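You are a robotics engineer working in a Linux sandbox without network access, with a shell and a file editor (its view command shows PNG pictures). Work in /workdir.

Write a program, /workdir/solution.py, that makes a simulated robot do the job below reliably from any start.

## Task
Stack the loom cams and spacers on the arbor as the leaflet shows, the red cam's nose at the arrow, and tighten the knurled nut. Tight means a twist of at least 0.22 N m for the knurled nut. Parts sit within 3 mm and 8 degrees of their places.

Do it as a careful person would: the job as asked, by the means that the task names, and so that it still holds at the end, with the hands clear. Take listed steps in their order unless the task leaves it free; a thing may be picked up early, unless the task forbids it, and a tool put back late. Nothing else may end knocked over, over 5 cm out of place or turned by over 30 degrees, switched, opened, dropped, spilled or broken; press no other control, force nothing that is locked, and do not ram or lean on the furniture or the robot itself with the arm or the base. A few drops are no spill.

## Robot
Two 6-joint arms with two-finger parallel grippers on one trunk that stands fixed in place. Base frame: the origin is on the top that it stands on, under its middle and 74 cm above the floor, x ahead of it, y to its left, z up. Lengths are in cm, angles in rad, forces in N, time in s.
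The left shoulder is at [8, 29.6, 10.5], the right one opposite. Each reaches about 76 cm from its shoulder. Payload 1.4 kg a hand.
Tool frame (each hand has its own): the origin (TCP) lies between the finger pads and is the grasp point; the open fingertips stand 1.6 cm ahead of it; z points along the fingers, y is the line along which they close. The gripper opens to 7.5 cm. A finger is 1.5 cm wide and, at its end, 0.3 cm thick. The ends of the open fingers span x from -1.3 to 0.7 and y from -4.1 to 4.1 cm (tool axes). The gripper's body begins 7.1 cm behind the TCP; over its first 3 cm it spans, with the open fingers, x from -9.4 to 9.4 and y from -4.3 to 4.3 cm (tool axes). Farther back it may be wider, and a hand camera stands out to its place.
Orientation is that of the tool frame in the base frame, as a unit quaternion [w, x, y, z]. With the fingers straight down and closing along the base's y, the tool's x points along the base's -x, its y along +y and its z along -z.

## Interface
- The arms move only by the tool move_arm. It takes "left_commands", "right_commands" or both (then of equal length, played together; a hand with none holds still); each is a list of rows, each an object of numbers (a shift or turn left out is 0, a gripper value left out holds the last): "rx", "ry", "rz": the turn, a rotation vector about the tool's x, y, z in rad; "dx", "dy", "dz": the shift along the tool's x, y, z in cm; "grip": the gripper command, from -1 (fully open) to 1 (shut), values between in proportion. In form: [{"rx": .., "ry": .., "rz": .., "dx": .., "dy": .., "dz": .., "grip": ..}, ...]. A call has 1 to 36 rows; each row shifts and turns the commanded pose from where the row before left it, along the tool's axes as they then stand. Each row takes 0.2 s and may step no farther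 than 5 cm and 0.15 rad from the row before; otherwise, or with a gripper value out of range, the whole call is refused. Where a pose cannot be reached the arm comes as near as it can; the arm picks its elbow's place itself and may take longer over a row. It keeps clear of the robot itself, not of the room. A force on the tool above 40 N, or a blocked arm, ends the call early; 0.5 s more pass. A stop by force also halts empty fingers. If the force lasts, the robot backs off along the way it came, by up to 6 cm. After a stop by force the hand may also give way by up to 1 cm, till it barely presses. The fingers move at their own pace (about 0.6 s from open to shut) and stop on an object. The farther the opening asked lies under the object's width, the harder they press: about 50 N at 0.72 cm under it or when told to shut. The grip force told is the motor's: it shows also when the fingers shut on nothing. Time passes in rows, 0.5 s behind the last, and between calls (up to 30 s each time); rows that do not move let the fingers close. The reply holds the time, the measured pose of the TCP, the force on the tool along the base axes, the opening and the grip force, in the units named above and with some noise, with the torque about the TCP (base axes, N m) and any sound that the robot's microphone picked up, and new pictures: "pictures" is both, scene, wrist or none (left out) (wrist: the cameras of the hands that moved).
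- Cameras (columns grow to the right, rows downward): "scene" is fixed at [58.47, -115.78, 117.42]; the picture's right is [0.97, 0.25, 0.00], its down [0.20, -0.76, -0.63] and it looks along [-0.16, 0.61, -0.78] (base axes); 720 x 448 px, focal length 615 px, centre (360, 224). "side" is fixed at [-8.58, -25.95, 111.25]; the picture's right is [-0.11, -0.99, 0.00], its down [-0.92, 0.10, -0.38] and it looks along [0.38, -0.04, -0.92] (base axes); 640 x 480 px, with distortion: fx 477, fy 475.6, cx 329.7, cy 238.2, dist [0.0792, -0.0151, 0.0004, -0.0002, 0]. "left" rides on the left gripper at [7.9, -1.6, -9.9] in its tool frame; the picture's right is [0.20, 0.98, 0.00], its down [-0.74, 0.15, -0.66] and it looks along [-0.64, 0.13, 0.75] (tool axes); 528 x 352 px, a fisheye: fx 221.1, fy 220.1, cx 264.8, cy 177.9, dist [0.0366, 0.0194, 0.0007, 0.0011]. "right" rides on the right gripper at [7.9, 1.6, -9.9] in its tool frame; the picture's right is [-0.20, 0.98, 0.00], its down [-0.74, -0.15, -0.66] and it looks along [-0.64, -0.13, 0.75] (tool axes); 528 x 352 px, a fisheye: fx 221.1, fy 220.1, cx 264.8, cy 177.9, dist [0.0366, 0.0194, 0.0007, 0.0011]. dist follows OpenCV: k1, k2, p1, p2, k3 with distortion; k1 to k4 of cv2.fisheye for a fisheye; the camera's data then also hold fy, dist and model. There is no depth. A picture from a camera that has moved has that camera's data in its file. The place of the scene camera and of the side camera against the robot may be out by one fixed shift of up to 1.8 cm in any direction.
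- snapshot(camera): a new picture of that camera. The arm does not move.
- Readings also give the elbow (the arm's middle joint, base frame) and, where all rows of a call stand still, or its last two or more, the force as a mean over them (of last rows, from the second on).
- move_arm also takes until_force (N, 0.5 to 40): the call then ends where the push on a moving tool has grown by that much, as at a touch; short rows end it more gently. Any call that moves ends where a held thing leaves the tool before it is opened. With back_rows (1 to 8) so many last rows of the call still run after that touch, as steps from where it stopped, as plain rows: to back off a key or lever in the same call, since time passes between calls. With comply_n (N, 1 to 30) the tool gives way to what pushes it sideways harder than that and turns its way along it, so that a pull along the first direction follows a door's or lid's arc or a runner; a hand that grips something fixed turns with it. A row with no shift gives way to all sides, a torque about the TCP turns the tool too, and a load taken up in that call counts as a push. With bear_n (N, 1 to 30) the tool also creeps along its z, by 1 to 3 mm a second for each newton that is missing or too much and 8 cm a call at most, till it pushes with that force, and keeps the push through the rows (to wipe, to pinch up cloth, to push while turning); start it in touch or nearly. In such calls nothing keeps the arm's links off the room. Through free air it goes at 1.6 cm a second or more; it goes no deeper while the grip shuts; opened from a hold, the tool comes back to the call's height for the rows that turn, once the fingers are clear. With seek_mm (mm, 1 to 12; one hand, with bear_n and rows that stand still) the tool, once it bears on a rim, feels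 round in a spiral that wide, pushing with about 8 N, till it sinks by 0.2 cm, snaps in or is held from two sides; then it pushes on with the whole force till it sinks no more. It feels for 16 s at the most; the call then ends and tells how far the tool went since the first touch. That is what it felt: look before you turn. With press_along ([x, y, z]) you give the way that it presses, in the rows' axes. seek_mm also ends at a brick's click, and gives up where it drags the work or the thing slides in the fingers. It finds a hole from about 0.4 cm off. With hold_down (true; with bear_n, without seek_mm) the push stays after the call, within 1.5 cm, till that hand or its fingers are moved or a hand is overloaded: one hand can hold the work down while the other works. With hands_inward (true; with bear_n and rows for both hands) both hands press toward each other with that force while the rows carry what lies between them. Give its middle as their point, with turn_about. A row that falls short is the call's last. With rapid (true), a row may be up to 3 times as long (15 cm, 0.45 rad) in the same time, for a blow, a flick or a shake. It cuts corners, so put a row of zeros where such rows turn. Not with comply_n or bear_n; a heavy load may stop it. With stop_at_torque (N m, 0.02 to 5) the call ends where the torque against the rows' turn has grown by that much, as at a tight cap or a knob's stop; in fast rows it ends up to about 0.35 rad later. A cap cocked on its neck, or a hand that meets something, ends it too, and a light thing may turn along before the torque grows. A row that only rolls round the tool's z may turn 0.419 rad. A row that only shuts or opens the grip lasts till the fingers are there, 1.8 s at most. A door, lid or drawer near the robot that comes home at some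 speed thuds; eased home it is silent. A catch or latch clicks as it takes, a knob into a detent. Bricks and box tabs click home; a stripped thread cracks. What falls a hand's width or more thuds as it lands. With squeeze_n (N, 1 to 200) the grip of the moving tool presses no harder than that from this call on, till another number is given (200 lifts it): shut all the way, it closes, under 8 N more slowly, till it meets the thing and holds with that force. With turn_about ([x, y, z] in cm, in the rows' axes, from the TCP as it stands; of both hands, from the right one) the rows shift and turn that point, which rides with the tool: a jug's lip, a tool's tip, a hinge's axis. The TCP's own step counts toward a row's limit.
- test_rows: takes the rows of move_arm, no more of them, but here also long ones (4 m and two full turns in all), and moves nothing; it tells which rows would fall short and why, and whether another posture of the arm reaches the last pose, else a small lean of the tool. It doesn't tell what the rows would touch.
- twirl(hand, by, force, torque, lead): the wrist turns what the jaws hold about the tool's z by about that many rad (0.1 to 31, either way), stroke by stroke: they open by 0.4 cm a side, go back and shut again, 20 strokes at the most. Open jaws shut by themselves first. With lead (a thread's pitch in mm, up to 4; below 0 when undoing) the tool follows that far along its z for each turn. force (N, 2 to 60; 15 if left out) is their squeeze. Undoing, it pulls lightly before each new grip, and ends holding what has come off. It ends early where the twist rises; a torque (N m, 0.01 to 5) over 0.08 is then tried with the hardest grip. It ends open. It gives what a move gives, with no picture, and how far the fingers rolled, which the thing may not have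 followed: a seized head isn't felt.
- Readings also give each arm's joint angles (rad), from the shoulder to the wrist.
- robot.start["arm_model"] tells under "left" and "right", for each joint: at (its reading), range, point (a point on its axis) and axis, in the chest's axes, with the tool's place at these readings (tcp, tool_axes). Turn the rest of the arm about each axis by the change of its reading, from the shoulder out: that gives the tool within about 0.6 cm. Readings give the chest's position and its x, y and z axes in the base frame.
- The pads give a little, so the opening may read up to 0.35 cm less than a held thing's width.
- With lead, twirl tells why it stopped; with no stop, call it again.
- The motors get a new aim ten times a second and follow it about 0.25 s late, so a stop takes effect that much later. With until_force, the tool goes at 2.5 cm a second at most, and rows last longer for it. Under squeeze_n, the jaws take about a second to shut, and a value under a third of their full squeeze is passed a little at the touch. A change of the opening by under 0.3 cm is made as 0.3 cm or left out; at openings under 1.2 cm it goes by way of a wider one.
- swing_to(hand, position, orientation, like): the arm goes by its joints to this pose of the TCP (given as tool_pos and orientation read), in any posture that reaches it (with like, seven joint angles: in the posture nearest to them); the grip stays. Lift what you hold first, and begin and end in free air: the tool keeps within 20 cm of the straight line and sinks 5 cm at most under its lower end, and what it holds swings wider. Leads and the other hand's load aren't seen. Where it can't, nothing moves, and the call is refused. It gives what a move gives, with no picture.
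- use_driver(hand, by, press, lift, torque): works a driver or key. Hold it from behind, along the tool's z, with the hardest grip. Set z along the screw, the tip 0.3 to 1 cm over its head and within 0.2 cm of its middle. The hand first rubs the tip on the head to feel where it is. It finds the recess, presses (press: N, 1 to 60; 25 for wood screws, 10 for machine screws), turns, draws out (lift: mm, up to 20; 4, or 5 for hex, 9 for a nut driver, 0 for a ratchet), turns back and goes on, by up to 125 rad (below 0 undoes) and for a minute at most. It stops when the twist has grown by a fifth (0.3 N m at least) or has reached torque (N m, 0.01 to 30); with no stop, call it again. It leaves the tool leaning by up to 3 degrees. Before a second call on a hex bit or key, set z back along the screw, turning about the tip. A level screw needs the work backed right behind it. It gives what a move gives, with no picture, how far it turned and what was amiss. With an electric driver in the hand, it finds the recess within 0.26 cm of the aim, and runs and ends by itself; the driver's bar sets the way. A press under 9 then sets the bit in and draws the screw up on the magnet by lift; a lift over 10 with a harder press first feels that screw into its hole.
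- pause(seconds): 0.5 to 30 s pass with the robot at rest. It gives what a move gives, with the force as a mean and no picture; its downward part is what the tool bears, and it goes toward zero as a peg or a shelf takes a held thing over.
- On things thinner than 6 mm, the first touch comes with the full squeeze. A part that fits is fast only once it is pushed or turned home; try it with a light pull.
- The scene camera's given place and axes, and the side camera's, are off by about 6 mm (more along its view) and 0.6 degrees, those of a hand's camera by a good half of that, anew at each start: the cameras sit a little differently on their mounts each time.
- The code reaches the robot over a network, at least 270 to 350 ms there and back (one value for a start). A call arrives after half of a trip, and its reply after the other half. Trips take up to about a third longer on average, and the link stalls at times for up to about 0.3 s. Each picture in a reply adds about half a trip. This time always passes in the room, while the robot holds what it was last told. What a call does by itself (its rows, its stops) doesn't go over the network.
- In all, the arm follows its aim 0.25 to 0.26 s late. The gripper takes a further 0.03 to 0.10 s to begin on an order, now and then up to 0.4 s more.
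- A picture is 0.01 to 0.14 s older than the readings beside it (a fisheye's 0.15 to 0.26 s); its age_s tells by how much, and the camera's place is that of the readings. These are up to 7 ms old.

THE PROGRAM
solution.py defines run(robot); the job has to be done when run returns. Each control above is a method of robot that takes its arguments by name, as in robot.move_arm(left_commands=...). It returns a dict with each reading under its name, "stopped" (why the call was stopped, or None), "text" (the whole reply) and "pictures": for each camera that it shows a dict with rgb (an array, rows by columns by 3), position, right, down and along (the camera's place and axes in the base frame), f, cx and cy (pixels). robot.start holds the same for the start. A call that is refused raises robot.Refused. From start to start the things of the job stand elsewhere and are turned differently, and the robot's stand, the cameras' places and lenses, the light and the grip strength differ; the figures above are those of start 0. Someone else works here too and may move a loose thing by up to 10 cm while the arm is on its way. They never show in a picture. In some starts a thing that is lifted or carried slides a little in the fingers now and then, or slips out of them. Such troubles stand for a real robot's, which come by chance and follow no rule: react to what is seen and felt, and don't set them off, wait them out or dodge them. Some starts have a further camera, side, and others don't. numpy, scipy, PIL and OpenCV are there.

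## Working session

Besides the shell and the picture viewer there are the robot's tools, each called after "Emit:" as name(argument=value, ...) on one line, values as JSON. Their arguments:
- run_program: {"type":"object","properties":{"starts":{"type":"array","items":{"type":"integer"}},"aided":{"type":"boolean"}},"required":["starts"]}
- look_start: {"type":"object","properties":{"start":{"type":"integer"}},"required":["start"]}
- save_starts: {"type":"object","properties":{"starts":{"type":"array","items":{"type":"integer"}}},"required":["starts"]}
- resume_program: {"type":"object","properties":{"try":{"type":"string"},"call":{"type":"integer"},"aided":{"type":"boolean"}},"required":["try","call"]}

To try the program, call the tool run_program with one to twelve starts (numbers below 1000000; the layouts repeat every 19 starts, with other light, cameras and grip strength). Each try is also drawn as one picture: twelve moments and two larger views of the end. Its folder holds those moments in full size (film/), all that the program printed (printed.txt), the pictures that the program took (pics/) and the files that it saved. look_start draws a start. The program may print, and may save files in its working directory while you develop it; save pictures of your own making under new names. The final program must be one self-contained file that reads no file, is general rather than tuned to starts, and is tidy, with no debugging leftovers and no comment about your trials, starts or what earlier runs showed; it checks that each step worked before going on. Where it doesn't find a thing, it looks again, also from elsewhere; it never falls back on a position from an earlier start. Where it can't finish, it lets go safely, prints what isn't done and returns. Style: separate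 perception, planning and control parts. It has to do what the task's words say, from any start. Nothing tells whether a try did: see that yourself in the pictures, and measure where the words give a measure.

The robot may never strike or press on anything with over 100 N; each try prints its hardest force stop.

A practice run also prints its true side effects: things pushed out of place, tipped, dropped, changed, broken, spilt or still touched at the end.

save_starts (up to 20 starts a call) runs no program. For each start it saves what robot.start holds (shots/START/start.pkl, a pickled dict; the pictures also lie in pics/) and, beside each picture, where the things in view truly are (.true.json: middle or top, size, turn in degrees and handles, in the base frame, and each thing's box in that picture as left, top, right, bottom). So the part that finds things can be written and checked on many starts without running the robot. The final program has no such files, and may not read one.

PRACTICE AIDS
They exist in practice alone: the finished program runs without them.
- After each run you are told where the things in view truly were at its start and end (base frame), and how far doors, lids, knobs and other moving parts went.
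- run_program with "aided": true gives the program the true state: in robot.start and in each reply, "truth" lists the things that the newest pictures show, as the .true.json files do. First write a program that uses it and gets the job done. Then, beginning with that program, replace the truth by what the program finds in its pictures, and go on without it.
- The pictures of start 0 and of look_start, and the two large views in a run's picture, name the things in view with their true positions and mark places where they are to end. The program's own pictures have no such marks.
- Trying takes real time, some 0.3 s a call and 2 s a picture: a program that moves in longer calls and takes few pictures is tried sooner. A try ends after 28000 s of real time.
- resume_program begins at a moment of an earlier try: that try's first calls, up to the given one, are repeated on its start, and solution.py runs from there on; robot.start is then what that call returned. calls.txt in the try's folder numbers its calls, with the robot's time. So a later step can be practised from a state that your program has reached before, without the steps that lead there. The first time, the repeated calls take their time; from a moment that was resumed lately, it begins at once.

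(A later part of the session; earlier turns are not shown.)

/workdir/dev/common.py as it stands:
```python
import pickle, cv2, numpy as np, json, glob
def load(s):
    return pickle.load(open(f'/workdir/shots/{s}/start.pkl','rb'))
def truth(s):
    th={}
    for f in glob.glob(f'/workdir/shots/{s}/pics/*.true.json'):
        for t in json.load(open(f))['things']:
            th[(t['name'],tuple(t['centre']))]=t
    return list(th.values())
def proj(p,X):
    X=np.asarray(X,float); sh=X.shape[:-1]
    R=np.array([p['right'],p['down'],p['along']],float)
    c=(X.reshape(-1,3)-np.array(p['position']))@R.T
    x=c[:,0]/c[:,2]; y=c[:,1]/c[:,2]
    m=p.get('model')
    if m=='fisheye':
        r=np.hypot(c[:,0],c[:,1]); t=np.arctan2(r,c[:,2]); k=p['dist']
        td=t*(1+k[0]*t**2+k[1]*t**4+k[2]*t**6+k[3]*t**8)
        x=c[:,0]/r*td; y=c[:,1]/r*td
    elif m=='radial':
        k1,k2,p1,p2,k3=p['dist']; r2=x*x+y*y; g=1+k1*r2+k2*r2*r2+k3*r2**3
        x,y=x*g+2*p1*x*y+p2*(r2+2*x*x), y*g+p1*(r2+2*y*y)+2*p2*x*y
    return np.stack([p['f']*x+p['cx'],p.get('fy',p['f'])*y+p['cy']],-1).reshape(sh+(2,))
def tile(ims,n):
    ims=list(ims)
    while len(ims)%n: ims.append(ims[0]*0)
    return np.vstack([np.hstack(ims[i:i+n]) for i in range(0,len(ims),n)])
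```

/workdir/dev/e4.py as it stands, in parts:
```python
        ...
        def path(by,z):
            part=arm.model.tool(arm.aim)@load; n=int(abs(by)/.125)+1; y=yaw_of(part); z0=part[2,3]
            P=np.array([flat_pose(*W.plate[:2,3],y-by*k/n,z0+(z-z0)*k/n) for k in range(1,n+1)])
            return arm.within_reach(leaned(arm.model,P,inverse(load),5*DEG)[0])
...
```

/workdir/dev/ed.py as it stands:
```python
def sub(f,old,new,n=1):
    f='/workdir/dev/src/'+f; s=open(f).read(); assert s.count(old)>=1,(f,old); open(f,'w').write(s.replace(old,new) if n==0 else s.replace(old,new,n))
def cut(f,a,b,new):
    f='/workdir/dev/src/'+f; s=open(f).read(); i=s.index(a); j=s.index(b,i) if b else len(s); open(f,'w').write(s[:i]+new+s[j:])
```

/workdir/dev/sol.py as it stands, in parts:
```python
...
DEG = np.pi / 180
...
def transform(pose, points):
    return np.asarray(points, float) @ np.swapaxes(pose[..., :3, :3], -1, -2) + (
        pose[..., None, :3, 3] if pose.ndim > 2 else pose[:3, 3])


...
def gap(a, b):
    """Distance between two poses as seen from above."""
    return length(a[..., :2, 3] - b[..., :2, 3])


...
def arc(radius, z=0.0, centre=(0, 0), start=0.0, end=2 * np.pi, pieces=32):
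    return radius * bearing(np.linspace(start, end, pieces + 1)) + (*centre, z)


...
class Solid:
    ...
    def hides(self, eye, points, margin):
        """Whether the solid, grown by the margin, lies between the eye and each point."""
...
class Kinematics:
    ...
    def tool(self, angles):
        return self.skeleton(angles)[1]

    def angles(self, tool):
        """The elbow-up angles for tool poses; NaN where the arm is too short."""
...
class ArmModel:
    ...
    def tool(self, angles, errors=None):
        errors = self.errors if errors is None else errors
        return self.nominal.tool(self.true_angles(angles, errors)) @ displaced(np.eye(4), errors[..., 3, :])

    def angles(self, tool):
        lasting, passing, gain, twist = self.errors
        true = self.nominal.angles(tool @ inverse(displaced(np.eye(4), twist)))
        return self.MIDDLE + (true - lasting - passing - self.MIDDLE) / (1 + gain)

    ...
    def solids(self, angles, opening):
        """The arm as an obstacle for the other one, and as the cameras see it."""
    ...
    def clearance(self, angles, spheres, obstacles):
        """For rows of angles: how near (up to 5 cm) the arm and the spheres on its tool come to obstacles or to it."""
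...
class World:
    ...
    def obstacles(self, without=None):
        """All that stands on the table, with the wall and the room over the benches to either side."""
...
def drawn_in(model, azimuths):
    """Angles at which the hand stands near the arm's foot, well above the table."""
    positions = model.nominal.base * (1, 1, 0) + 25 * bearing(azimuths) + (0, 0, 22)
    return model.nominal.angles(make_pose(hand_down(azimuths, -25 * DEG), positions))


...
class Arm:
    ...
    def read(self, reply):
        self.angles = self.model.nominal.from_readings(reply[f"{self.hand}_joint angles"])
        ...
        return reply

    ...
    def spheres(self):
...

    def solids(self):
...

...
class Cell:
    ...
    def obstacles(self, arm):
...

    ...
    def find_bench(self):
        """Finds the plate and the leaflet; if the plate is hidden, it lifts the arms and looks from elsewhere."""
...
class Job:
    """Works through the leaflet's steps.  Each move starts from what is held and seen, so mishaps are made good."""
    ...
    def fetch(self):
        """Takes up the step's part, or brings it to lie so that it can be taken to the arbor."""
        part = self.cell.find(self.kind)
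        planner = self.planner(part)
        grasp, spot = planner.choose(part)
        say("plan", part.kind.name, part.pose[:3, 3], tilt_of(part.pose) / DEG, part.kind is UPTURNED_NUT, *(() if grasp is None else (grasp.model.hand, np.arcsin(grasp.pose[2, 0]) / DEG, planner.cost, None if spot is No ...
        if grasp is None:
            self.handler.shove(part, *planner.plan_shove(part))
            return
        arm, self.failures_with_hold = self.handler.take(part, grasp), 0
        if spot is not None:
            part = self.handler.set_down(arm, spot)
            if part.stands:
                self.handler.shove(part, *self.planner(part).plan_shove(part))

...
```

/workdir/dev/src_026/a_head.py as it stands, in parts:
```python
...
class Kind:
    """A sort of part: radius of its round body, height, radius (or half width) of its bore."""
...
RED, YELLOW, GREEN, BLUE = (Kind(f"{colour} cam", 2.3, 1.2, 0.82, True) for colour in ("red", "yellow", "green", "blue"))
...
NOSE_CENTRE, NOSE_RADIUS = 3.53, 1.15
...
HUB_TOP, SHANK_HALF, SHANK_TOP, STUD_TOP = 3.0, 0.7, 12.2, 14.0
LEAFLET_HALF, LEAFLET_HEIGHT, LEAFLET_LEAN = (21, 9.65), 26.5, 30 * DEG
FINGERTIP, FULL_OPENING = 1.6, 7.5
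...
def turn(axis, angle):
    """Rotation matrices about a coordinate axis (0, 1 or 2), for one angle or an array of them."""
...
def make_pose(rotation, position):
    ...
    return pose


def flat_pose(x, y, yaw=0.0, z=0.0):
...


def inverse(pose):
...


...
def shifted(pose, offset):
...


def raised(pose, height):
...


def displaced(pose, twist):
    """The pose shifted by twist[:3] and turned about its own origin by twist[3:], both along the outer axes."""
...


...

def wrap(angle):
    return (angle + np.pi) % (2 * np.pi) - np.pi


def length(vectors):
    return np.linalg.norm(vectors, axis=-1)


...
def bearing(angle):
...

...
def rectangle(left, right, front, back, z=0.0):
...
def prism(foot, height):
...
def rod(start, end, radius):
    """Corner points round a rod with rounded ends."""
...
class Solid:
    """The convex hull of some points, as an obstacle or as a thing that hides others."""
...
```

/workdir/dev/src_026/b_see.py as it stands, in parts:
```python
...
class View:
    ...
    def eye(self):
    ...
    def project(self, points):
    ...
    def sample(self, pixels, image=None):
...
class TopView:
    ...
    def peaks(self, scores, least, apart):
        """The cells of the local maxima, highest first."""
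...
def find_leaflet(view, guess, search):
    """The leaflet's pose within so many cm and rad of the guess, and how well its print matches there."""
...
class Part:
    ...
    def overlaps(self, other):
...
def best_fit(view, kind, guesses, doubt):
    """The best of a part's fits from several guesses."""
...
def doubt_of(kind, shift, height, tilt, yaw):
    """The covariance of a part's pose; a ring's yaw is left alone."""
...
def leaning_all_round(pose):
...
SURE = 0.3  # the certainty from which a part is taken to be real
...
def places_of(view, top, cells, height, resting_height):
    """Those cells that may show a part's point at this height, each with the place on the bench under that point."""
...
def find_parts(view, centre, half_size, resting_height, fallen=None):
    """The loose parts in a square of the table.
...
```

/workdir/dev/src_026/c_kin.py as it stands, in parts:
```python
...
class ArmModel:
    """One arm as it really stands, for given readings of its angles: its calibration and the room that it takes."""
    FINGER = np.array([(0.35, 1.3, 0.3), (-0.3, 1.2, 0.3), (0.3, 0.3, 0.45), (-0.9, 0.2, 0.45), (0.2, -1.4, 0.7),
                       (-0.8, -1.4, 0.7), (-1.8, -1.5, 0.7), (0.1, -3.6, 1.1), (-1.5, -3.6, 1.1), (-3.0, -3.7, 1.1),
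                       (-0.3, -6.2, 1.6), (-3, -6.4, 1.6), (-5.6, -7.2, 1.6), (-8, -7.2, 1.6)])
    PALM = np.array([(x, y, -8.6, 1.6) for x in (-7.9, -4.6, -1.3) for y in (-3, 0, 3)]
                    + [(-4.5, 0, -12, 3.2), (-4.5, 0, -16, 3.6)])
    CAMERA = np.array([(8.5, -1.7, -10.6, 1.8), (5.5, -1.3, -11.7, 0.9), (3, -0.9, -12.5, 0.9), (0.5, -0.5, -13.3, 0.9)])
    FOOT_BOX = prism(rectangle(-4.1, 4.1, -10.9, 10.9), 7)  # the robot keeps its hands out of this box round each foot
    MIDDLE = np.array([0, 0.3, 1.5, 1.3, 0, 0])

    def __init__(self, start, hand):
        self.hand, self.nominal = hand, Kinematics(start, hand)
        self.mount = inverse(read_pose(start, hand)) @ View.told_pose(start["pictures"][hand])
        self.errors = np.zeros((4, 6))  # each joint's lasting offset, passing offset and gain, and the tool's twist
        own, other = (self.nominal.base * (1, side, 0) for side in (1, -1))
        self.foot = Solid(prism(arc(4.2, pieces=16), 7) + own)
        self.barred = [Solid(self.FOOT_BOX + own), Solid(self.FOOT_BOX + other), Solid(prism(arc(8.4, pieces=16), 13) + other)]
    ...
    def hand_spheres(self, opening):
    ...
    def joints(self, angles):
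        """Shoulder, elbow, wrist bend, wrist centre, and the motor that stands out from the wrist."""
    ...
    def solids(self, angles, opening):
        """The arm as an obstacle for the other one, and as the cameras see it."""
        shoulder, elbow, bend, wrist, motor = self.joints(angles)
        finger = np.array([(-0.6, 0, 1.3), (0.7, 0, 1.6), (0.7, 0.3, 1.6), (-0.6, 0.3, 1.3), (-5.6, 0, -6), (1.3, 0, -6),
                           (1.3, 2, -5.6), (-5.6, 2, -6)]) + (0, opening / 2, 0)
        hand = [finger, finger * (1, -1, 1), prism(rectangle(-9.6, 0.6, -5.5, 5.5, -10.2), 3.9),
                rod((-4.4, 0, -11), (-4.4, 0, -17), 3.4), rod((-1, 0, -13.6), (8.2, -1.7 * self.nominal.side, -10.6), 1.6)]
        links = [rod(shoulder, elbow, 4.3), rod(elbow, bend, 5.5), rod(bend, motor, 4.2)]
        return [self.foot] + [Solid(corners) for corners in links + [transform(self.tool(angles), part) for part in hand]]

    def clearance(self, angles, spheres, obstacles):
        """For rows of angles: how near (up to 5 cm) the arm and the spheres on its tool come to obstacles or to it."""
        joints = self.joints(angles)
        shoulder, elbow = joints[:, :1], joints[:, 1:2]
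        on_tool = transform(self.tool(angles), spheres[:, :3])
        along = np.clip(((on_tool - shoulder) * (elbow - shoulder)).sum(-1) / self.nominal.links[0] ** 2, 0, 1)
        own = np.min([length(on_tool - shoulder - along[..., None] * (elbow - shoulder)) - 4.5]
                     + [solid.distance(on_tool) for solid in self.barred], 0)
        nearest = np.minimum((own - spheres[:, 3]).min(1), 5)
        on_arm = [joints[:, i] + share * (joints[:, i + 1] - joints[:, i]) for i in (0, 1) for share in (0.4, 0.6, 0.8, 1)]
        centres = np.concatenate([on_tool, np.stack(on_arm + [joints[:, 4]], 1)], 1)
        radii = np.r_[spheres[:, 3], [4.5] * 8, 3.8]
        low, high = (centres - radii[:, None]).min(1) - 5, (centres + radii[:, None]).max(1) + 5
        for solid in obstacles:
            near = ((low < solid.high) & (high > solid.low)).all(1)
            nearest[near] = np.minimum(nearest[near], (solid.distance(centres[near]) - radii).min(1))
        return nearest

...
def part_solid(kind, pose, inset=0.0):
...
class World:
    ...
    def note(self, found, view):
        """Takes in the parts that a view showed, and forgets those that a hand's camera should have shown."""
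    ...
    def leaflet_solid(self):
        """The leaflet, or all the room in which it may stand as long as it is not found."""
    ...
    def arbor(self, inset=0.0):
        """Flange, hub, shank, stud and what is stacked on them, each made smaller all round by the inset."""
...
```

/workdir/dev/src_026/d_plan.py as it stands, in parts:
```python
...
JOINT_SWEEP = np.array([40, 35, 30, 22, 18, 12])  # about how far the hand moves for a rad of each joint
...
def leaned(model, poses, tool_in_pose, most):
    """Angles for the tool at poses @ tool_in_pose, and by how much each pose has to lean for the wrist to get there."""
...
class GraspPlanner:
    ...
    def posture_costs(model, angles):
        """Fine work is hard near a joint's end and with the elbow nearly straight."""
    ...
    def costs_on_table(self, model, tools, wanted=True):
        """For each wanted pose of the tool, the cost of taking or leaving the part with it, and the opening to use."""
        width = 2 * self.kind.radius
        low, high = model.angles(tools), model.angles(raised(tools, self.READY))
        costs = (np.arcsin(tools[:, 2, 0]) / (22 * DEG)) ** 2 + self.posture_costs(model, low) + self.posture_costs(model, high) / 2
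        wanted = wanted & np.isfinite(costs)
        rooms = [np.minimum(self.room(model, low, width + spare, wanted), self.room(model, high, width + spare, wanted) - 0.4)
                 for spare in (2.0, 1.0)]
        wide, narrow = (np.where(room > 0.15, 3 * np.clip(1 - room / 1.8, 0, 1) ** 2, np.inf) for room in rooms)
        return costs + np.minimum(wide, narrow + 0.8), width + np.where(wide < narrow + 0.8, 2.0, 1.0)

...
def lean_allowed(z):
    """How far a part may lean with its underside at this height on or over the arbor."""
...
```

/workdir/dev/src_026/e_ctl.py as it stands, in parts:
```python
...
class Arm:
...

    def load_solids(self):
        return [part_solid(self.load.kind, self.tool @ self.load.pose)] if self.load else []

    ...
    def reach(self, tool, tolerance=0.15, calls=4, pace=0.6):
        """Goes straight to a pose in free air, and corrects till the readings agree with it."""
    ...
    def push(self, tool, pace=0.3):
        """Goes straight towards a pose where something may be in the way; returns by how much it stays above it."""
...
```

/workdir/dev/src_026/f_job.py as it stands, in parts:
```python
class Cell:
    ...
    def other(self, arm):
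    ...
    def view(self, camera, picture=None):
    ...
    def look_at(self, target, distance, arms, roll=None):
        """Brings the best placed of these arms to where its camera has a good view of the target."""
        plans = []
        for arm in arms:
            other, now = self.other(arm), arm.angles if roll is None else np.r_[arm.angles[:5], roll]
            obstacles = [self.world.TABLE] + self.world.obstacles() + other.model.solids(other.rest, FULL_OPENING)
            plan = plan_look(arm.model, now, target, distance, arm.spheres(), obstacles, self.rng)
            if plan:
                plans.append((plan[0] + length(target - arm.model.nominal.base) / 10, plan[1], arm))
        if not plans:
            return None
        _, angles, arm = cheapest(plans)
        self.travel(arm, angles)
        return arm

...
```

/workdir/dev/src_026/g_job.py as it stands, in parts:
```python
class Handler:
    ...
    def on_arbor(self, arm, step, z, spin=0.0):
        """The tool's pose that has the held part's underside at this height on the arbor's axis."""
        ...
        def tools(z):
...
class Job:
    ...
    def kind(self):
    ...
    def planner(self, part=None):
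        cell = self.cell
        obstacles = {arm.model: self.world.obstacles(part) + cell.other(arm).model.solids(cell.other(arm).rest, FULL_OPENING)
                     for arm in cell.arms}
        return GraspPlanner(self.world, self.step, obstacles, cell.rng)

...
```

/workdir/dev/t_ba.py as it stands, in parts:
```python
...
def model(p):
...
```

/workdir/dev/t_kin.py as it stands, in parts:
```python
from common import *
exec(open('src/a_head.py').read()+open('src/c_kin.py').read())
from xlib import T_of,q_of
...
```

View /tmp/a.png

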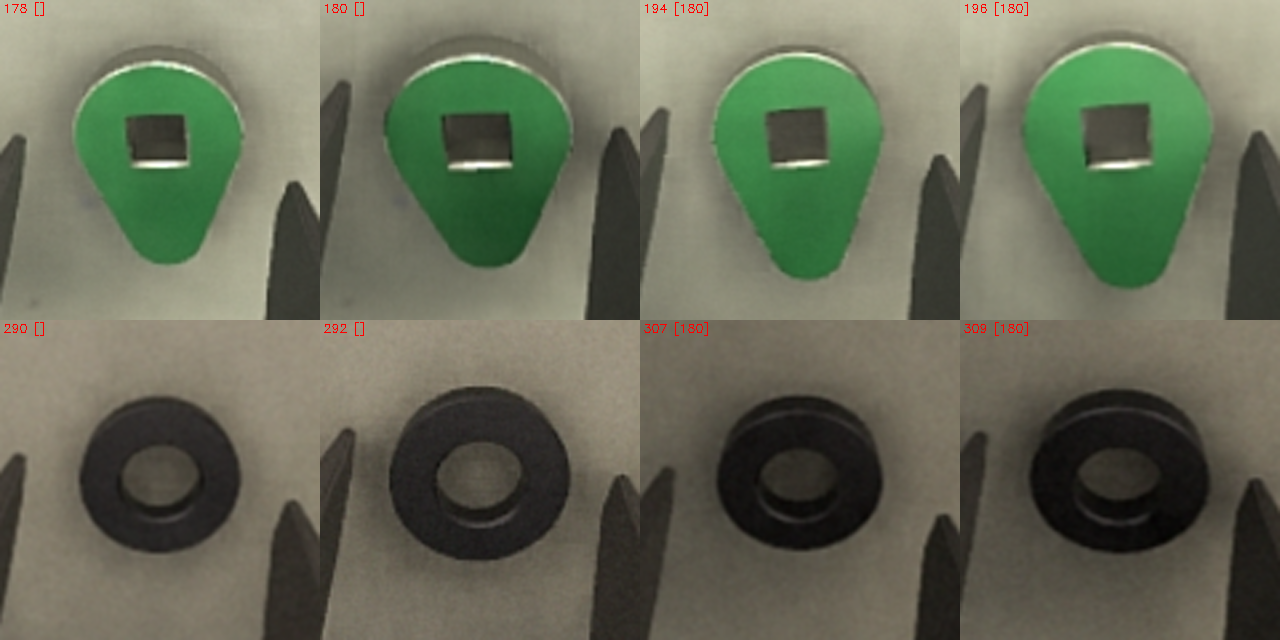

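```bash
cd /workdir/dev && ls ../shots | tr '\n' ' '; export OMP_NUM_THREADS=1 OPENBLAS_NUM_THREADS=1 && cat > t_rest.py <<'E'
from off import *
for s in range(19):
    st=pickle.load(open(f'/workdir/shots/{s}/start.pkl','rb')); J=Job(types.SimpleNamespace(start=st)); C=J.cell; W=J.world
    try: C.find_bench()
    except Exception as e: print(s,'nobench',type(e)); continue
    eyes=[p[:3,3] for p in C.fixed_poses.values()]; out=[]
    for a in C.arms:
        m=a.model; az=np.arange(-100,101,10)*DEG; A=drawn_in(m,az)
        spots=transform(W.plate,np.vstack([arc(2,z,pieces=4) for z in (3,8,13)]))
        hid=np.array([np.mean([np.any([so.hides(e,spots,0) for so in m.solids(x,7.5)],0) for e in eyes[:1]]) for x in A])
        cl=m.clearance(A,a.spheres(),W.obstacles()); g=gap(m.tool(A),W.plate)
        c=abs(az-a.angles[0])-np.minimum(g,45)/3-5*cl; i=c.argmin(); j=(c+3*hid).argmin()
        out.append(f'{a.hand} now {a.angles[0]/DEG:4.0f} old {az[i]/DEG:4.0f} hid {hid[i]:.1f} gap {g[i]:.0f} cl {cl[i]:.1f}| new {az[j]/DEG:4.0f} hid {hid[j]:.1f} gap {g[j]:.0f} cl {cl[j]:.1f}')
    print(s,list(C.fixed_poses),W.plate[:2,3].round(0),*out)
E
python t_rest.py
```

```text
0 1 10 11 12 13 14 15 16 17 18 2 3 4 5 6 7 8 9 0 ['scene', 'side'] [ 34. -23.] left now  -11 old  -20 hid 0.0 gap 45 cl 4.6| new  -20 hid 0.0 gap 45 cl 4.6 right now  -62 old -100 hid 0.0 gap 45 cl 5.0| new -100 hid 0.0 gap 45 cl 5.0
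1 ['scene', 'side'] [21. 14.] left now   -1 old  100 hid 0.0 gap 45 cl 5.0| new  100 hid 0.0 gap 45 cl 5.0 right now    1 old    0 hid 0.0 gap 45 cl 5.0| new    0 hid 0.0 gap 45 cl 5.0
2 ['scene', 'side'] [18.  9.] left now   -1 old   80 hid 1.0 gap 46 cl 5.0| new   80 hid 1.0 gap 46 cl 5.0 right now    1 old  -10 hid 0.0 gap 46 cl 5.0| new  -10 hid 0.0 gap 46 cl 5.0
3 ['scene', 'side'] [34. 22.] left now   58 old  100 hid 0.0 gap 46 cl 5.0| new  100 hid 0.0 gap 46 cl 5.0 right now   11 old   20 hid 0.0 gap 44 cl 5.0| new   20 hid 0.0 gap 44 cl 5.0
4 ['scene', 'side'] [22.  4.] left now   -1 old   50 hid 0.0 gap 45 cl 5.0| new   50 hid 0.0 gap 45 cl 5.0 right now    1 old  -30 hid 0.0 gap 47 cl 5.0| new  -30 hid 0.0 gap 47 cl 5.0
5 ['scene', 'side'] [27.  4.] left now   -1 old   50 hid 0.8 gap 46 cl 5.0| new   70 hid 0.7 gap 51 cl 5.0 right now    1 old  -30 hid 0.0 gap 46 cl 5.0| new  -30 hid 0.0 gap 46 cl 5.0
6 ['scene', 'side'] [33. 23.] left now   -0 old  100 hid 0.0 gap 44 cl 5.0| new  100 hid 0.0 gap 44 cl 5.0 right now    1 old   30 hid 0.0 gap 41 cl 4.6| new   30 hid 0.0 gap 41 cl 4.6
7 ['scene', 'side'] [22. 14.] left now   -1 old  100 hid 1.0 gap 46 cl 5.0| new  100 hid 1.0 gap 46 cl 5.0 right now    1 old  -10 hid 0.0 gap 49 cl 5.0| new  -10 hid 0.0 gap 49 cl 5.0
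8 ['scene', 'side'] [26. 18.] left now   -1 old  100 hid 0.0 gap 44 cl 5.0| new  100 hid 0.0 gap 44 cl 5.0 right now    1 old    0 hid 0.0 gap 48 cl 5.0| new    0 hid 0.0 gap 48 cl 5.0
9 ['scene', 'side'] [27.  8.] left now   -1 old   70 hid 0.5 gap 47 cl 5.0| new   60 hid 0.2 gap 44 cl 5.0 right now    1 old  -20 hid 0.0 gap 47 cl 5.0| new  -20 hid 0.0 gap 47 cl 5.0
10 ['scene', 'side'] [21.  6.] left now   -1 old   60 hid 1.0 gap 46 cl 5.0| new  100 hid 0.6 gap 53 cl 5.0 right now    1 old  -20 hid 0.0 gap 45 cl 5.0| new  -20 hid 0.0 gap 45 cl 5.0
11 ['scene', 'side'] [28.  9.] left now   -1 old   70 hid 0.0 gap 46 cl 5.0| new   70 hid 0.0 gap 46 cl 5.0 right now    1 old  -20 hid 0.0 gap 48 cl 5.0| new  -20 hid 0.0 gap 48 cl 5.0
12 ['scene', 'side'] [28. 19.] left now   -1 old  100 hid 0.0 gap 44 cl 5.0| new  100 hid 0.0 gap 44 cl 5.0 right now    1 old    0 hid 0.0 gap 49 cl 5.0| new    0 hid 0.0 gap 49 cl 5.0
13 ['scene', 'side'] [33. 22.] left now   -1 old  100 hid 0.0 gap 45 cl 5.0| new  100 hid 0.0 gap 45 cl 5.0 right now   11 old   20 hid 0.0 gap 44 cl 5.0| new   20 hid 0.0 gap 44 cl 5.0
14 ['scene', 'side'] [27. 10.] left now   -1 old   70 hid 0.0 gap 45 cl 5.0| new   70 hid 0.0 gap 45 cl 5.0 right now    1 old  -10 hid 0.0 gap 45 cl 5.0| new  -10 hid 0.0 gap 45 cl 5.0
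15 ['scene', 'side'] [28. 10.] left now   -1 old   70 hid 0.0 gap 45 cl 5.0| new   70 hid 0.0 gap 45 cl 5.0 right now    1 old  -10 hid 0.0 gap 44 cl 5.0| new  -10 hid 0.0 gap 44 cl 5.0
16 nobench <class 'AttributeError'>
17 ['scene', 'side'] [23.  9.] left now   -1 old   70 hid 0.0 gap 45 cl 5.0| new   70 hid 0.0 gap 45 cl 5.0 right now    1 old  -20 hid 0.0 gap 48 cl 5.0| new  -20 hid 0.0 gap 48 cl 5.0
18 ['scene', 'side'] [28.  4.] left now   -1 old   50 hid 0.0 gap 46 cl 5.0| new   50 hid 0.0 gap 46 cl 5.0 right now    1 old  -30 hid 0.6 gap 46 cl 5.0| new  -30 hid 0.6 gap 46 cl 5.0
```

```bash
cd /workdir/dev && cat > build.py <<'E'
import glob,sys,ast
def source(): return ''.join(open(f).read() for f in sorted(glob.glob('/workdir/dev/src/*.py')))
def strip(s):
    drop=set()
    for n in ast.walk(ast.parse(s)):
        if isinstance(n,ast.Expr) and isinstance(n.value,ast.Call) and getattr(n.value.func,'id','')=='say': drop|=set(range(n.lineno,n.end_lineno+1))
    return ''.join(l for i,l in enumerate(s.splitlines(True),1) if i not in drop)
if __name__=='__main__':
    s=source(); open('/workdir/dev/sol.py','w').write(s); open('/workdir/dev/final.py','w').write(strip(s))
    if len(sys.argv)>1:
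        extra=''.join('\n\n'+open(f).read() for f in sys.argv[1:] if f!='final')
        open('/workdir/solution.py','w').write(strip(s) if sys.argv[1]=='final' else s+extra)
E
cat > lint.py <<'E'
import ast,re,collections,builtins
s=open('/workdir/dev/final.py').read(); t=ast.parse(s)
words=collections.Counter(re.findall(r'[A-Za-z_]\w*',re.sub(r'#.*','',s)))
defs=set()
for n in ast.walk(t):
    if isinstance(n,(ast.FunctionDef,ast.ClassDef)): defs.add(n.name)
    if isinstance(n,ast.Name) and isinstance(n.ctx,ast.Store): defs.add(n.id)
    if isinstance(n,ast.Attribute) and isinstance(n.ctx,ast.Store): defs.add(n.attr)
    if isinstance(n,ast.alias): defs.add(n.asname or n.name)
    if isinstance(n,ast.arg): defs.add(n.arg)
print('once:',[d for d in defs if words[d]==1])
print('undefined:',{n.id for n in ast.walk(t) if isinstance(n,ast.Name) and n.id not in defs and not hasattr(builtins,n.id)})
for f in ast.walk(t):
    if isinstance(f,ast.FunctionDef):
        st={n.id for n in ast.walk(f) if isinstance(n,ast.Name) and isinstance(n.ctx,ast.Store)}|{a.arg for a in f.args.args}; ld={n.id for n in ast.walk(f) if isinstance(n,ast.Name) and isinstance(n.ctx,ast.Load)}
        if st-ld-{'_'}: print('unused in',f.name,st-ld-{'_'})
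L=[(i,len(l)) for i,l in enumerate(s.split('\n'),1) if len(l)>120]; print(len(s.split('\n')),'lines;',len(L),'long',L)
E
sed -i '/self.cost = cost/d' src/d_plan.py; sed -i 's/, planner.cost, None if spot/, None if spot/' src/g_job.py; cp -r src src_027pre; python build.py; python lint.py; sed -n 160,166p src/b_see.py
```

```text
once: ['wrap', '__add__']
undefined: {'refusal', 'trouble'}
unused in solids {'wrist'}
1937 lines; 36 long [(36, 121), (237, 126), (287, 121), (582, 123), (591, 125), (623, 128), (682, 122), (722, 121), (732, 127), (764, 121), (767, 123), (769, 122), (780, 123), (865, 124), (883, 137), (909, 122), (910, 127), (931, 124), (971, 123), (1060, 131), (1085, 121), (1095, 132), (1097, 126), (1135, 121), (1175, 128), (1176, 133), (1179, 122), (1294, 134), (1407, 127), (1423, 122), (1432, 136), (1571, 121), (1650, 125), (1724, 124), (1789, 125), (1833, 125)]
            twist -= np.linalg.solve(information, (slopes * weights) @ misses[0] + prior @ twist)
    support = (abs(misses[0]) < 1.0).sum() / seen.sum()
    return Fit(guess @ displaced(np.eye(4), twist), seen.mean(), support, np.linalg.inv(information))


DARK, PALE, TEAL = (-0.33, -0.33, -0.33), (0.6, 0.1, 0.3), (-1.6, 1.3, 0.3)
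TINTS = {RED: (1, -0.5, -0.5), YELLOW: (0.5, 0.5, -1), GREEN: (-0.5, 1, -0.5), BLUE: (-0.5, -0.5, 1),
```

```bash
cd /workdir/dev && cat ed.py; awk 'length>120 {print NR": "$0}' final.py
```

```text
def sub(f,old,new,n=1):
    f='/workdir/dev/src/'+f; s=open(f).read(); assert s.count(old)>=1,(f,old); open(f,'w').write(s.replace(old,new) if n==0 else s.replace(old,new,n))
def cut(f,a,b,new):
    f='/workdir/dev/src/'+f; s=open(f).read(); i=s.index(a); j=s.index(b,i) if b else len(s); open(f,'w').write(s[:i]+new+s[j:])
36: RED, YELLOW, GREEN, BLUE = (Kind(f"{colour} cam", 2.3, 1.2, 0.82, True) for colour in ("red", "yellow", "green", "blue"))
237:         return np.stack([self.lens["f"] * x + self.lens["cx"], self.lens.get("fy", self.lens["f"]) * y + self.lens["cy"]], -1)
287:         return cls(np.array(points), np.array(tangents), np.tile(contrast, (len(points), 1)), np.full(len(points), wall))
582:     columns, rows = np.int32(np.round(NOSE_CENTRE / top.cell * bearing(yaws)[:, :2] + cell[::-1])).clip(0, len(nose) - 1).T
591:         marks = np.minimum(view.sample(view.project(top.points), ripple) / 0.06, 1) * np.clip(2 - top.saturation / 0.2, 0, 1)
623:         for cell, place in itertools.islice(places_of(view, top, top.peaks(scores, 0.15, 1.5), kind.height, resting_height), 6):
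682:         rotation = turn(2, angles[..., 0]) @ turn(1, leans[..., 2, 0]) @ turn(0, angles[..., 4]) @ turn(2, angles[..., 5])
722:     CAMERA = np.array([(8.5, -1.7, -10.6, 1.8), (5.5, -1.3, -11.7, 0.9), (3, -0.9, -12.5, 0.9), (0.5, -0.5, -13.3, 0.9)])
732:         self.barred = [Solid(self.FOOT_BOX + own), Solid(self.FOOT_BOX + other), Solid(prism(arc(8.4, pieces=16), 13) + other)]
764:         finger = np.array([(-0.6, 0, 1.3), (0.7, 0, 1.6), (0.7, 0.3, 1.6), (-0.6, 0.3, 1.3), (-5.6, 0, -6), (1.3, 0, -6),
767:                 rod((-4.4, 0, -11), (-4.4, 0, -17), 3.4), rod((-1, 0, -13.6), (8.2, -1.7 * self.nominal.side, -10.6), 1.6)]
769:         return [self.foot] + [Solid(corners) for corners in links + [transform(self.tool(angles), part) for part in hand]]
780:         on_arm = [joints[:, i] + share * (joints[:, i + 1] - joints[:, i]) for i in (0, 1) for share in (0.4, 0.6, 0.8, 1)]
865:     MAST = [Solid(prism(arc(5.3, centre=(0.5, 0), pieces=16), 4.6)), Solid(prism(arc(3.9, centre=(0.3, 0), pieces=12), 10)),
883:             rivals = [old for old in self.parts if old.overlaps(new) or old.kind.name == new.kind.name and gap(old.pose, new.pose) < 3.2]
909:         loose = [part_solid(part.kind, part.pose) for part in self.parts if part is not without and part.certainty > SURE]
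910:         return self.MAST + [Solid(transform(self.plate, box)) for box in boxes] + [self.leaflet_solid()] + self.arbor() + loose
931:         under_leaflet = self.leaflet is not None and (abs(transform(inverse(self.leaflet), point)[:2]) < LEAFLET_HALF).all()
971:         needed = [room - 0.15 + 0.15 * length((angles - end) * JOINT_SWEEP) for room, end in zip(end_rooms, (start, goal))]
1060:         self.poses = make_pose(rotations, -(rotations @ (0.05, 0, 0.85)) * (1, 1, 0) + np.outer(self.TIP_ROOM - lowest, (0, 0, 1)))
1085:             angles, leans = leaned(model, np.tile(world.place(self.step, z), (len(poses), 1, 1)), poses, lean_allowed(z))
1095:         costs = (np.arcsin(tools[:, 2, 0]) / (22 * DEG)) ** 2 + self.posture_costs(model, low) + self.posture_costs(model, high) / 2
1097:         rooms = [np.minimum(self.room(model, low, width + spare, wanted), self.room(model, high, width + spare, wanted) - 0.4)
1135:                         costs = onward + costs + self.costs_on_table(model, spot @ self.poses, np.isfinite(costs))[0] / 2
1175:                 taking = min(self.costs_on_table(model, shifted(flat, shift) @ self.poses)[0].min() for model in self.obstacles)
1176:                 yield taking + length(shift) / 3 - min(rooms[-1], 3), mouth + (0, 0, 0.6), [(0, 0, -1.2), shift - (0, 0, 1.2 + lift)]
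1179:         """For a part that cannot be gripped as it lies: where the shut fingers begin, and the offsets they go through."""
1294:             count = 1 + int(max(length((b - a) * JOINT_SWEEP) / pace, abs(b - a).sum() / 0.09) + 1.5 * min(1, abs(b - a).max() / 0.1))
1407:         world.note(find_parts(view, centre, half_size, world.resting_height, sought if sought in world.fallen else None), view)
1423:         pose, match = max((find_leaflet(view, self.world.plate @ flat_pose(0, 31), (22, 10, 16 * DEG)) for view in views),
1432:                 arm.reach(arm.model.tool(leaned(arm.model, raised(arm.tool, max(22 - arm.tool[2, 3], 0)), np.eye(4), 40 * DEG)[0]), 0.5)
1571:             slid = best_fit(view, kind, arm.tool @ displaced(arm.load.pose, slides), doubt_of(kind, 0.2, 0.2, 0.04, 0.1))
1650:         if not any(arm.push(shifted(self.on_arbor(arm, step, STUD_TOP - depth), aside)) > 0.45 for depth in (0.5, 0.8, 1.1)):
1724:         free[free] = arm.model.clearance(angles[free], arm.model.hand_spheres(self.OPENING), self.cell.obstacles(arm)) > 0.3
1789:         obstacles = {arm.model: self.world.obstacles(part) + cell.other(arm).model.solids(cell.other(arm).rest, FULL_OPENING)
1833:                 caught = [*(top @ flat_pose(0, 0, yaw * DEG) for yaw in (-30, 0, 30)), *leaning_all_round(raised(top, -0.4))]
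```

```bash
cd /workdir/dev && cat > /tmp/tidy.py <<'E'
import sys; sys.path.insert(0,'/workdir/dev')
from ed import *
A,B,C,D,E_,F,G='a_head.py','b_see.py','c_kin.py','d_plan.py','e_ctl.py','f_job.py','g_job.py'
sub(A,'''RED, YELLOW, GREEN, BLUE = (Kind(f"{colour} cam", 2.3, 1.2, 0.82, True) for colour in ("red", "yellow", "green", "blue"))''',
'''RED, YELLOW, GREEN, BLUE = (Kind(f"{colour} cam", 2.3, 1.2, 0.82, is_cam=True)
                            for colour in ("red", "yellow", "green", "blue"))''')
sub(A,'''def wrap(angle):
    return (angle + np.pi) % (2 * np.pi) - np.pi


''','')
sub(B,'''        return np.stack([self.lens["f"] * x + self.lens["cx"], self.lens.get("fy", self.lens["f"]) * y + self.lens["cy"]], -1)''',
'''        focal = self.lens["f"], self.lens.get("fy", self.lens["f"])
        return np.stack([x, y], -1) * focal + (self.lens["cx"], self.lens["cy"])''')
sub(B,'''        return cls(np.array(points), np.array(tangents), np.tile(contrast, (len(points), 1)), np.full(len(points), wall))''',
'''        count = len(points)
        return cls(np.array(points), np.array(tangents), np.tile(contrast, (count, 1)), np.full(count, wall))''')
sub(B,'''    columns, rows = np.int32(np.round(NOSE_CENTRE / top.cell * bearing(yaws)[:, :2] + cell[::-1])).clip(0, len(nose) - 1).T''',
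'''    around = NOSE_CENTRE / top.cell * bearing(yaws)[:, :2] + cell[::-1]
    columns, rows = np.int32(np.round(around)).clip(0, len(nose) - 1).T''')
sub(B,'''        marks = np.minimum(view.sample(view.project(top.points), ripple) / 0.06, 1) * np.clip(2 - top.saturation / 0.2, 0, 1)''',
'''        rippled = np.minimum(view.sample(view.project(top.points), ripple) / 0.06, 1)
        marks = rippled * np.clip(2 - top.saturation / 0.2, 0, 1)''')
sub(B,'''        for cell, place in itertools.islice(places_of(view, top, top.peaks(scores, 0.15, 1.5), kind.height, resting_height), 6):''',
'''        places = places_of(view, top, top.peaks(scores, 0.15, 1.5), kind.height, resting_height)
        for cell, place in itertools.islice(places, 6):''')
sub(C,'''        rotation = turn(2, angles[..., 0]) @ turn(1, leans[..., 2, 0]) @ turn(0, angles[..., 4]) @ turn(2, angles[..., 5])''',
'''        wrist = turn(0, angles[..., 4]) @ turn(2, angles[..., 5])
        rotation = turn(2, angles[..., 0]) @ turn(1, leans[..., 2, 0]) @ wrist''')
sub(C,'''    FINGER = np.array([(0.35,''','''    # Spheres round the hand, as x, y, z and radius in the tool's frame; a finger's y follows from the opening.
    FINGER = np.array([(0.35,''')
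sub(C,'''    CAMERA = np.array([(8.5, -1.7, -10.6, 1.8), (5.5, -1.3, -11.7, 0.9), (3, -0.9, -12.5, 0.9), (0.5, -0.5, -13.3, 0.9)])''',
'''    CAMERA = np.array([(8.5, -1.7, -10.6, 1.8), (5.5, -1.3, -11.7, 0.9), (3, -0.9, -12.5, 0.9),
                       (0.5, -0.5, -13.3, 0.9)])''')
sub(C,'''    MIDDLE = np.array([0, 0.3, 1.5, 1.3, 0, 0])''','''    MIDDLE = np.array([0, 0.3, 1.5, 1.3, 0, 0])  # a usual posture, from which the joints' errors of gain are counted''')
sub(C,'''        self.barred = [Solid(self.FOOT_BOX + own), Solid(self.FOOT_BOX + other), Solid(prism(arc(8.4, pieces=16), 13) + other)]''',
'''        self.barred = [Solid(self.FOOT_BOX + own), Solid(self.FOOT_BOX + other),
                       Solid(prism(arc(8.4, pieces=16), 13) + other)]''')
cut(C,'''        shoulder, elbow, bend, wrist, motor = self.joints(angles)''','''    def clearance(''',
'''        shoulder, elbow, bend, _, motor = self.joints(angles)
        finger = np.array([(-0.6, 0, 1.3), (0.7, 0, 1.6), (0.7, 0.3, 1.6), (-0.6, 0.3, 1.3),
                           (-5.6, 0, -6), (1.3, 0, -6), (1.3, 2, -5.6), (-5.6, 2, -6)]) + (0, opening / 2, 0)
        palm, drive = prism(rectangle(-9.6, 0.6, -5.5, 5.5, -10.2), 3.9), rod((-4.4, 0, -11), (-4.4, 0, -17), 3.4)
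        camera = rod((-1, 0, -13.6), (8.2, -1.7 * self.nominal.side, -10.6), 1.6)
        hand = [transform(self.tool(angles), piece) for piece in (finger, finger * (1, -1, 1), palm, drive, camera)]
        links = [rod(shoulder, elbow, 4.3), rod(elbow, bend, 5.5), rod(bend, motor, 4.2)]
        return [self.foot] + [Solid(corners) for corners in links + hand]

''')
sub(C,'''        on_arm = [joints[:, i] + share * (joints[:, i + 1] - joints[:, i]) for i in (0, 1) for share in (0.4, 0.6, 0.8, 1)]''',
'''        on_arm = [joints[:, link] + share * (joints[:, link + 1] - joints[:, link])
                  for link in (0, 1) for share in (0.4, 0.6, 0.8, 1)]''')
sub(C,'''    MAST = [Solid(prism(arc(5.3, centre=(0.5, 0), pieces=16), 4.6)), Solid(prism(arc(3.9, centre=(0.3, 0), pieces=12), 10)),
''','''    MAST = [Solid(prism(arc(5.3, centre=(0.5, 0), pieces=16), 4.6)),
            Solid(prism(arc(3.9, centre=(0.3, 0), pieces=12), 10)),
''')
sub(C,'''            rivals = [old for old in self.parts if old.overlaps(new) or old.kind.name == new.kind.name and gap(old.pose, new.pose) < 3.2]''',
'''            rivals = [old for old in self.parts
                      if old.overlaps(new) or old.kind.name == new.kind.name and gap(old.pose, new.pose) < 3.2]''')
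sub(C,'''        loose = [part_solid(part.kind, part.pose) for part in self.parts if part is not without and part.certainty > SURE]
        return self.MAST + [Solid(transform(self.plate, box)) for box in boxes] + [self.leaflet_solid()] + self.arbor() + loose''',
'''        fixed = [Solid(transform(self.plate, box)) for box in boxes] + [self.leaflet_solid()] + self.arbor()
        loose = [part for part in self.parts if part is not without and part.certainty > SURE]
        return self.MAST + fixed + [part_solid(part.kind, part.pose) for part in loose]''')
sub(C,'''        under_leaflet = self.leaflet is not None and (abs(transform(inverse(self.leaflet), point)[:2]) < LEAFLET_HALF).all()
        if abs(x) > 62 or not -33 < y < 45 or under_leaflet or np.hypot(x, y) < 3.5:
            return np.nan
''','''        if abs(x) > 62 or not -33 < y < 45 or np.hypot(x, y) < 3.5:
            return np.nan
        if self.leaflet is not None and (abs(transform(inverse(self.leaflet), point)[:2]) < LEAFLET_HALF).all():
            return np.nan
''')
sub(D,'''        needed = [room - 0.15 + 0.15 * length((angles - end) * JOINT_SWEEP) for room, end in zip(end_rooms, (start, goal))]''',
'''        needed = [room - 0.15 + 0.15 * length((angles - end) * JOINT_SWEEP)
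                  for room, end in zip(end_rooms, (start, goal))]''')
sub(D,'''        self.poses = make_pose(rotations, -(rotations @ (0.05, 0, 0.85)) * (1, 1, 0) + np.outer(self.TIP_ROOM - lowest, (0, 0, 1)))''',
'''        pads = rotations @ (0.05, 0, 0.85)
        self.poses = make_pose(rotations, np.c_[-pads[:, :2], self.TIP_ROOM - lowest])''')
sub(D,'''            angles, leans = leaned(model, np.tile(world.place(self.step, z), (len(poses), 1, 1)), poses, lean_allowed(z))''',
'''            places = np.tile(world.place(self.step, z), (len(poses), 1, 1))
            angles, leans = leaned(model, places, poses, lean_allowed(z))''')
sub(D,'''        costs = (np.arcsin(tools[:, 2, 0]) / (22 * DEG)) ** 2 + self.posture_costs(model, low) + self.posture_costs(model, high) / 2''',
'''        costs = (np.arcsin(tools[:, 2, 0]) / (22 * DEG)) ** 2
        costs += self.posture_costs(model, low) + self.posture_costs(model, high) / 2''')
sub(D,'''        rooms = [np.minimum(self.room(model, low, width + spare, wanted), self.room(model, high, width + spare, wanted) - 0.4)
                 for spare in (2.0, 1.0)]''','''        rooms = [np.minimum(self.room(model, low, opening, wanted), self.room(model, high, opening, wanted) - 0.4)
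                 for opening in (width + 2, width + 1)]''')
sub(D,'''width + np.where(wide < narrow + 0.8, 2.0, 1.0)''','''width + np.where(wide < narrow + 0.8, 2, 1)''')
sub(D,'''                        costs = onward + costs + self.costs_on_table(model, spot @ self.poses, np.isfinite(costs))[0] / 2''',
'''                        leaving = self.costs_on_table(model, spot @ self.poses, np.isfinite(costs))[0]
                        costs = costs + leaving / 2 + onward''')
sub(D,'''                taking = min(self.costs_on_table(model, shifted(flat, shift) @ self.poses)[0].min() for model in self.obstacles)
                yield taking + length(shift) / 3 - min(rooms[-1], 3), mouth + (0, 0, 0.6), [(0, 0, -1.2), shift - (0, 0, 1.2 + lift)]''',
'''                tools = shifted(flat, shift) @ self.poses
                taking = min(self.costs_on_table(model, tools)[0].min() for model in self.obstacles)
                way = [(0, 0, -1.2), shift - (0, 0, 1.2 + lift)]
                yield taking + length(shift) / 3 - min(rooms[-1], 3), mouth + (0, 0, 0.6), way''')
sub(D,'''"""For a part that cannot be gripped as it lies: where the shut fingers begin, and the offsets they go through."""''',
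'''"""For a part that cannot be gripped as it lies: where the shut fingers begin, and their way from there."""''')
sub(E_,'''            count = 1 + int(max(length((b - a) * JOINT_SWEEP) / pace, abs(b - a).sum() / 0.09) + 1.5 * min(1, abs(b - a).max() / 0.1))''',
'''            at_full_pace = max(length((b - a) * JOINT_SWEEP) / pace, abs(b - a).sum() / 0.09)
            count = 1 + int(at_full_pace + 1.5 * min(1, abs(b - a).max() / 0.1))''')
sub(F,'''        world.note(find_parts(view, centre, half_size, world.resting_height, sought if sought in world.fallen else None), view)''',
'''        fallen = sought if sought in world.fallen else None
        world.note(find_parts(view, centre, half_size, world.resting_height, fallen), view)''')
sub(F,'''        pose, match = max((find_leaflet(view, self.world.plate @ flat_pose(0, 31), (22, 10, 16 * DEG)) for view in views),
                          key=lambda found: found[1])''','''        behind_plate = self.world.plate @ flat_pose(0, 31)
        pose, match = max((find_leaflet(view, behind_plate, (22, 10, 16 * DEG)) for view in views),
                          key=lambda found: found[1])''')
sub(F,'''                arm.reach(arm.model.tool(leaned(arm.model, raised(arm.tool, max(22 - arm.tool[2, 3], 0)), np.eye(4), 40 * DEG)[0]), 0.5)''',
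'''                lifted = raised(arm.tool, max(22 - arm.tool[2, 3], 0))
                arm.reach(arm.model.tool(leaned(arm.model, lifted, np.eye(4), 40 * DEG)[0]), 0.5)''')
sub(G,'''            slid = best_fit(view, kind, arm.tool @ displaced(arm.load.pose, slides), doubt_of(kind, 0.2, 0.2, 0.04, 0.1))''',
'''            guesses = arm.tool @ displaced(arm.load.pose, slides)
            slid = best_fit(view, kind, guesses, doubt_of(kind, 0.2, 0.2, 0.04, 0.1))''')
sub(G,'''        if not any(arm.push(shifted(self.on_arbor(arm, step, STUD_TOP - depth), aside)) > 0.45 for depth in (0.5, 0.8, 1.1)):
            raise''','''        for depth in (0.5, 0.8, 1.1):
            if arm.push(shifted(self.on_arbor(arm, step, STUD_TOP - depth), aside)) > 0.45:
                break
        else:
            raise''')
sub(G,'''        free[free] = arm.model.clearance(angles[free], arm.model.hand_spheres(self.OPENING), self.cell.obstacles(arm)) > 0.3''',
'''        hand = arm.model.hand_spheres(self.OPENING)
        free[free] = arm.model.clearance(angles[free], hand, self.cell.obstacles(arm)) > 0.3''')
sub(G,'''        cell = self.cell
        obstacles = {arm.model: self.world.obstacles(part) + cell.other(arm).model.solids(cell.other(arm).rest, FULL_OPENING)
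                     for arm in cell.arms}
''','''        cell = self.cell
        obstacles = {arm.model: self.world.obstacles(part) + cell.other(arm).solids_at_rest() for arm in cell.arms}
''')
sub(F,'''            other, now = self.other(arm), arm.angles if roll is None else np.r_[arm.angles[:5], roll]
            obstacles = [self.world.TABLE] + self.world.obstacles() + other.model.solids(other.rest, FULL_OPENING)
''','''            now = arm.angles if roll is None else np.r_[arm.angles[:5], roll]
            obstacles = [self.world.TABLE] + self.world.obstacles() + self.other(arm).solids_at_rest()
''')
sub(E_,'''    def load_solids(self):''','''    def solids_at_rest(self):
        return self.model.solids(self.rest, FULL_OPENING)

    def load_solids(self):''')
sub(G,'''                caught = [*(top @ flat_pose(0, 0, yaw * DEG) for yaw in (-30, 0, 30)), *leaning_all_round(raised(top, -0.4))]
                fits.append(best_fit(view, kind, caught, doubt_of(kind, 0.3, 0.3, 0.1, 0.3)))''',
'''                askew = [top @ flat_pose(0, 0, yaw * DEG) for yaw in (-30, 0, 30)]
                caught = [*askew, *leaning_all_round(raised(top, -0.4))]
                fits.append(best_fit(view, kind, caught, doubt_of(kind, 0.3, 0.3, 0.1, 0.3)))''')
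E
python /tmp/tidy.py && python build.py && python lint.py; export OMP_NUM_THREADS=1 OPENBLAS_NUM_THREADS=1; python t_rest.py | head -3
```

```text
once: ['__add__']
undefined: {'trouble', 'refusal'}
1968 lines; 0 long []
0 ['scene', 'side'] [ 34. -23.] left now  -11 old  -20 hid 0.0 gap 45 cl 4.6| new  -20 hid 0.0 gap 45 cl 4.6 right now  -62 old -100 hid 0.0 gap 45 cl 5.0| new -100 hid 0.0 gap 45 cl 5.0
1 ['scene', 'side'] [21. 14.] left now   -1 old  100 hid 0.0 gap 45 cl 5.0| new  100 hid 0.0 gap 45 cl 5.0 right now    1 old    0 hid 0.0 gap 45 cl 5.0| new    0 hid 0.0 gap 45 cl 5.0
2 ['scene', 'side'] [18.  9.] left now   -1 old   80 hid 1.0 gap 46 cl 5.0| new   80 hid 1.0 gap 46 cl 5.0 right now    1 old  -10 hid 0.0 gap 46 cl 5.0| new  -10 hid 0.0 gap 46 cl 5.0
```

Emit:
save_starts(starts=[19,20,21,22,23,24,25,26,27,28,29,30,31,32,33,34,35,36,37,38])

```text
shots/19: start.pkl, pics/000_scene.true.json, pics/000_right.true.json, pics/000_left.true.json, pics/000_side.true.json
shots/20: start.pkl, pics/000_scene.true.json, pics/000_right.true.json, pics/000_left.true.json, pics/000_side.true.json
shots/21: start.pkl, pics/000_scene.true.json, pics/000_right.true.json, pics/000_left.true.json, pics/000_side.true.json
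shots/22: start.pkl, pics/000_scene.true.json, pics/000_right.true.json, pics/000_left.true.json, pics/000_side.true.json
shots/23: start.pkl, pics/000_scene.true.json, pics/000_right.true.json, pics/000_left.true.json, pics/000_side.true.json
shots/24: start.pkl, pics/000_scene.true.json, pics/000_right.true.json, pics/000_left.true.json, pics/000_side.true.json
shots/25: start.pkl, pics/000_scene.true.json, pics/000_right.true.json, pics/000_left.true.json, pics/000_side.true.json
shots/26: start.pkl, pics/000_scene.true.json, pics/000_right.true.json, pics/000_left.true.json, pics/000_side.true.json
shots/27: start.pkl, pics/000_scene.true.json, pics/000_right.true.json, pics/000_left.true.json, pics/000_side.true.json
shots/28: start.pkl, pics/000_scene.true.json, pics/000_right.true.json, pics/000_left.true.json, pics/000_side.true.json
shots/29: start.pkl, pics/000_scene.true.json, pics/000_right.true.json, pics/000_left.true.json, pics/000_side.true.json
shots/30: start.pkl, pics/000_scene.true.json, pics/000_right.true.json, pics/000_left.true.json, pics/000_side.true.json
shots/31: start.pkl, pics/000_scene.true.json, pics/000_right.true.json, pics/000_left.true.json, pics/000_side.true.json
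shots/32: start.pkl, pics/000_scene.true.json, pics/000_right.true.json, pics/000_left.true.json, pics/000_side.true.json
shots/33: start.pkl, pics/000_scene.true.json, pics/000_right.true.json, pics/000_left.true.json, pics/000_side.true.json
shots/34: start.pkl, pics/000_scene.true.json, pics/000_right.true.json, pics/000_left.true.json, pics/000_side.true.json
shots/35: start.pkl, pics/000_scene.true.json, pics/000_right.true.json, pics/000_left.true.json, pics/000_side.true.json
shots/36: start.pkl, pics/000_scene.true.json, pics/000_right.true.json, pics/000_left.true.json, pics/000_side.true.json
shots/37: start.pkl, pics/000_scene.true.json, pics/000_right.true.json, pics/000_left.true.json, pics/000_side.true.json
shots/38: start.pkl, pics/000_scene.true.json, pics/000_right.true.json, pics/000_left.true.json, pics/000_side.true.json
```

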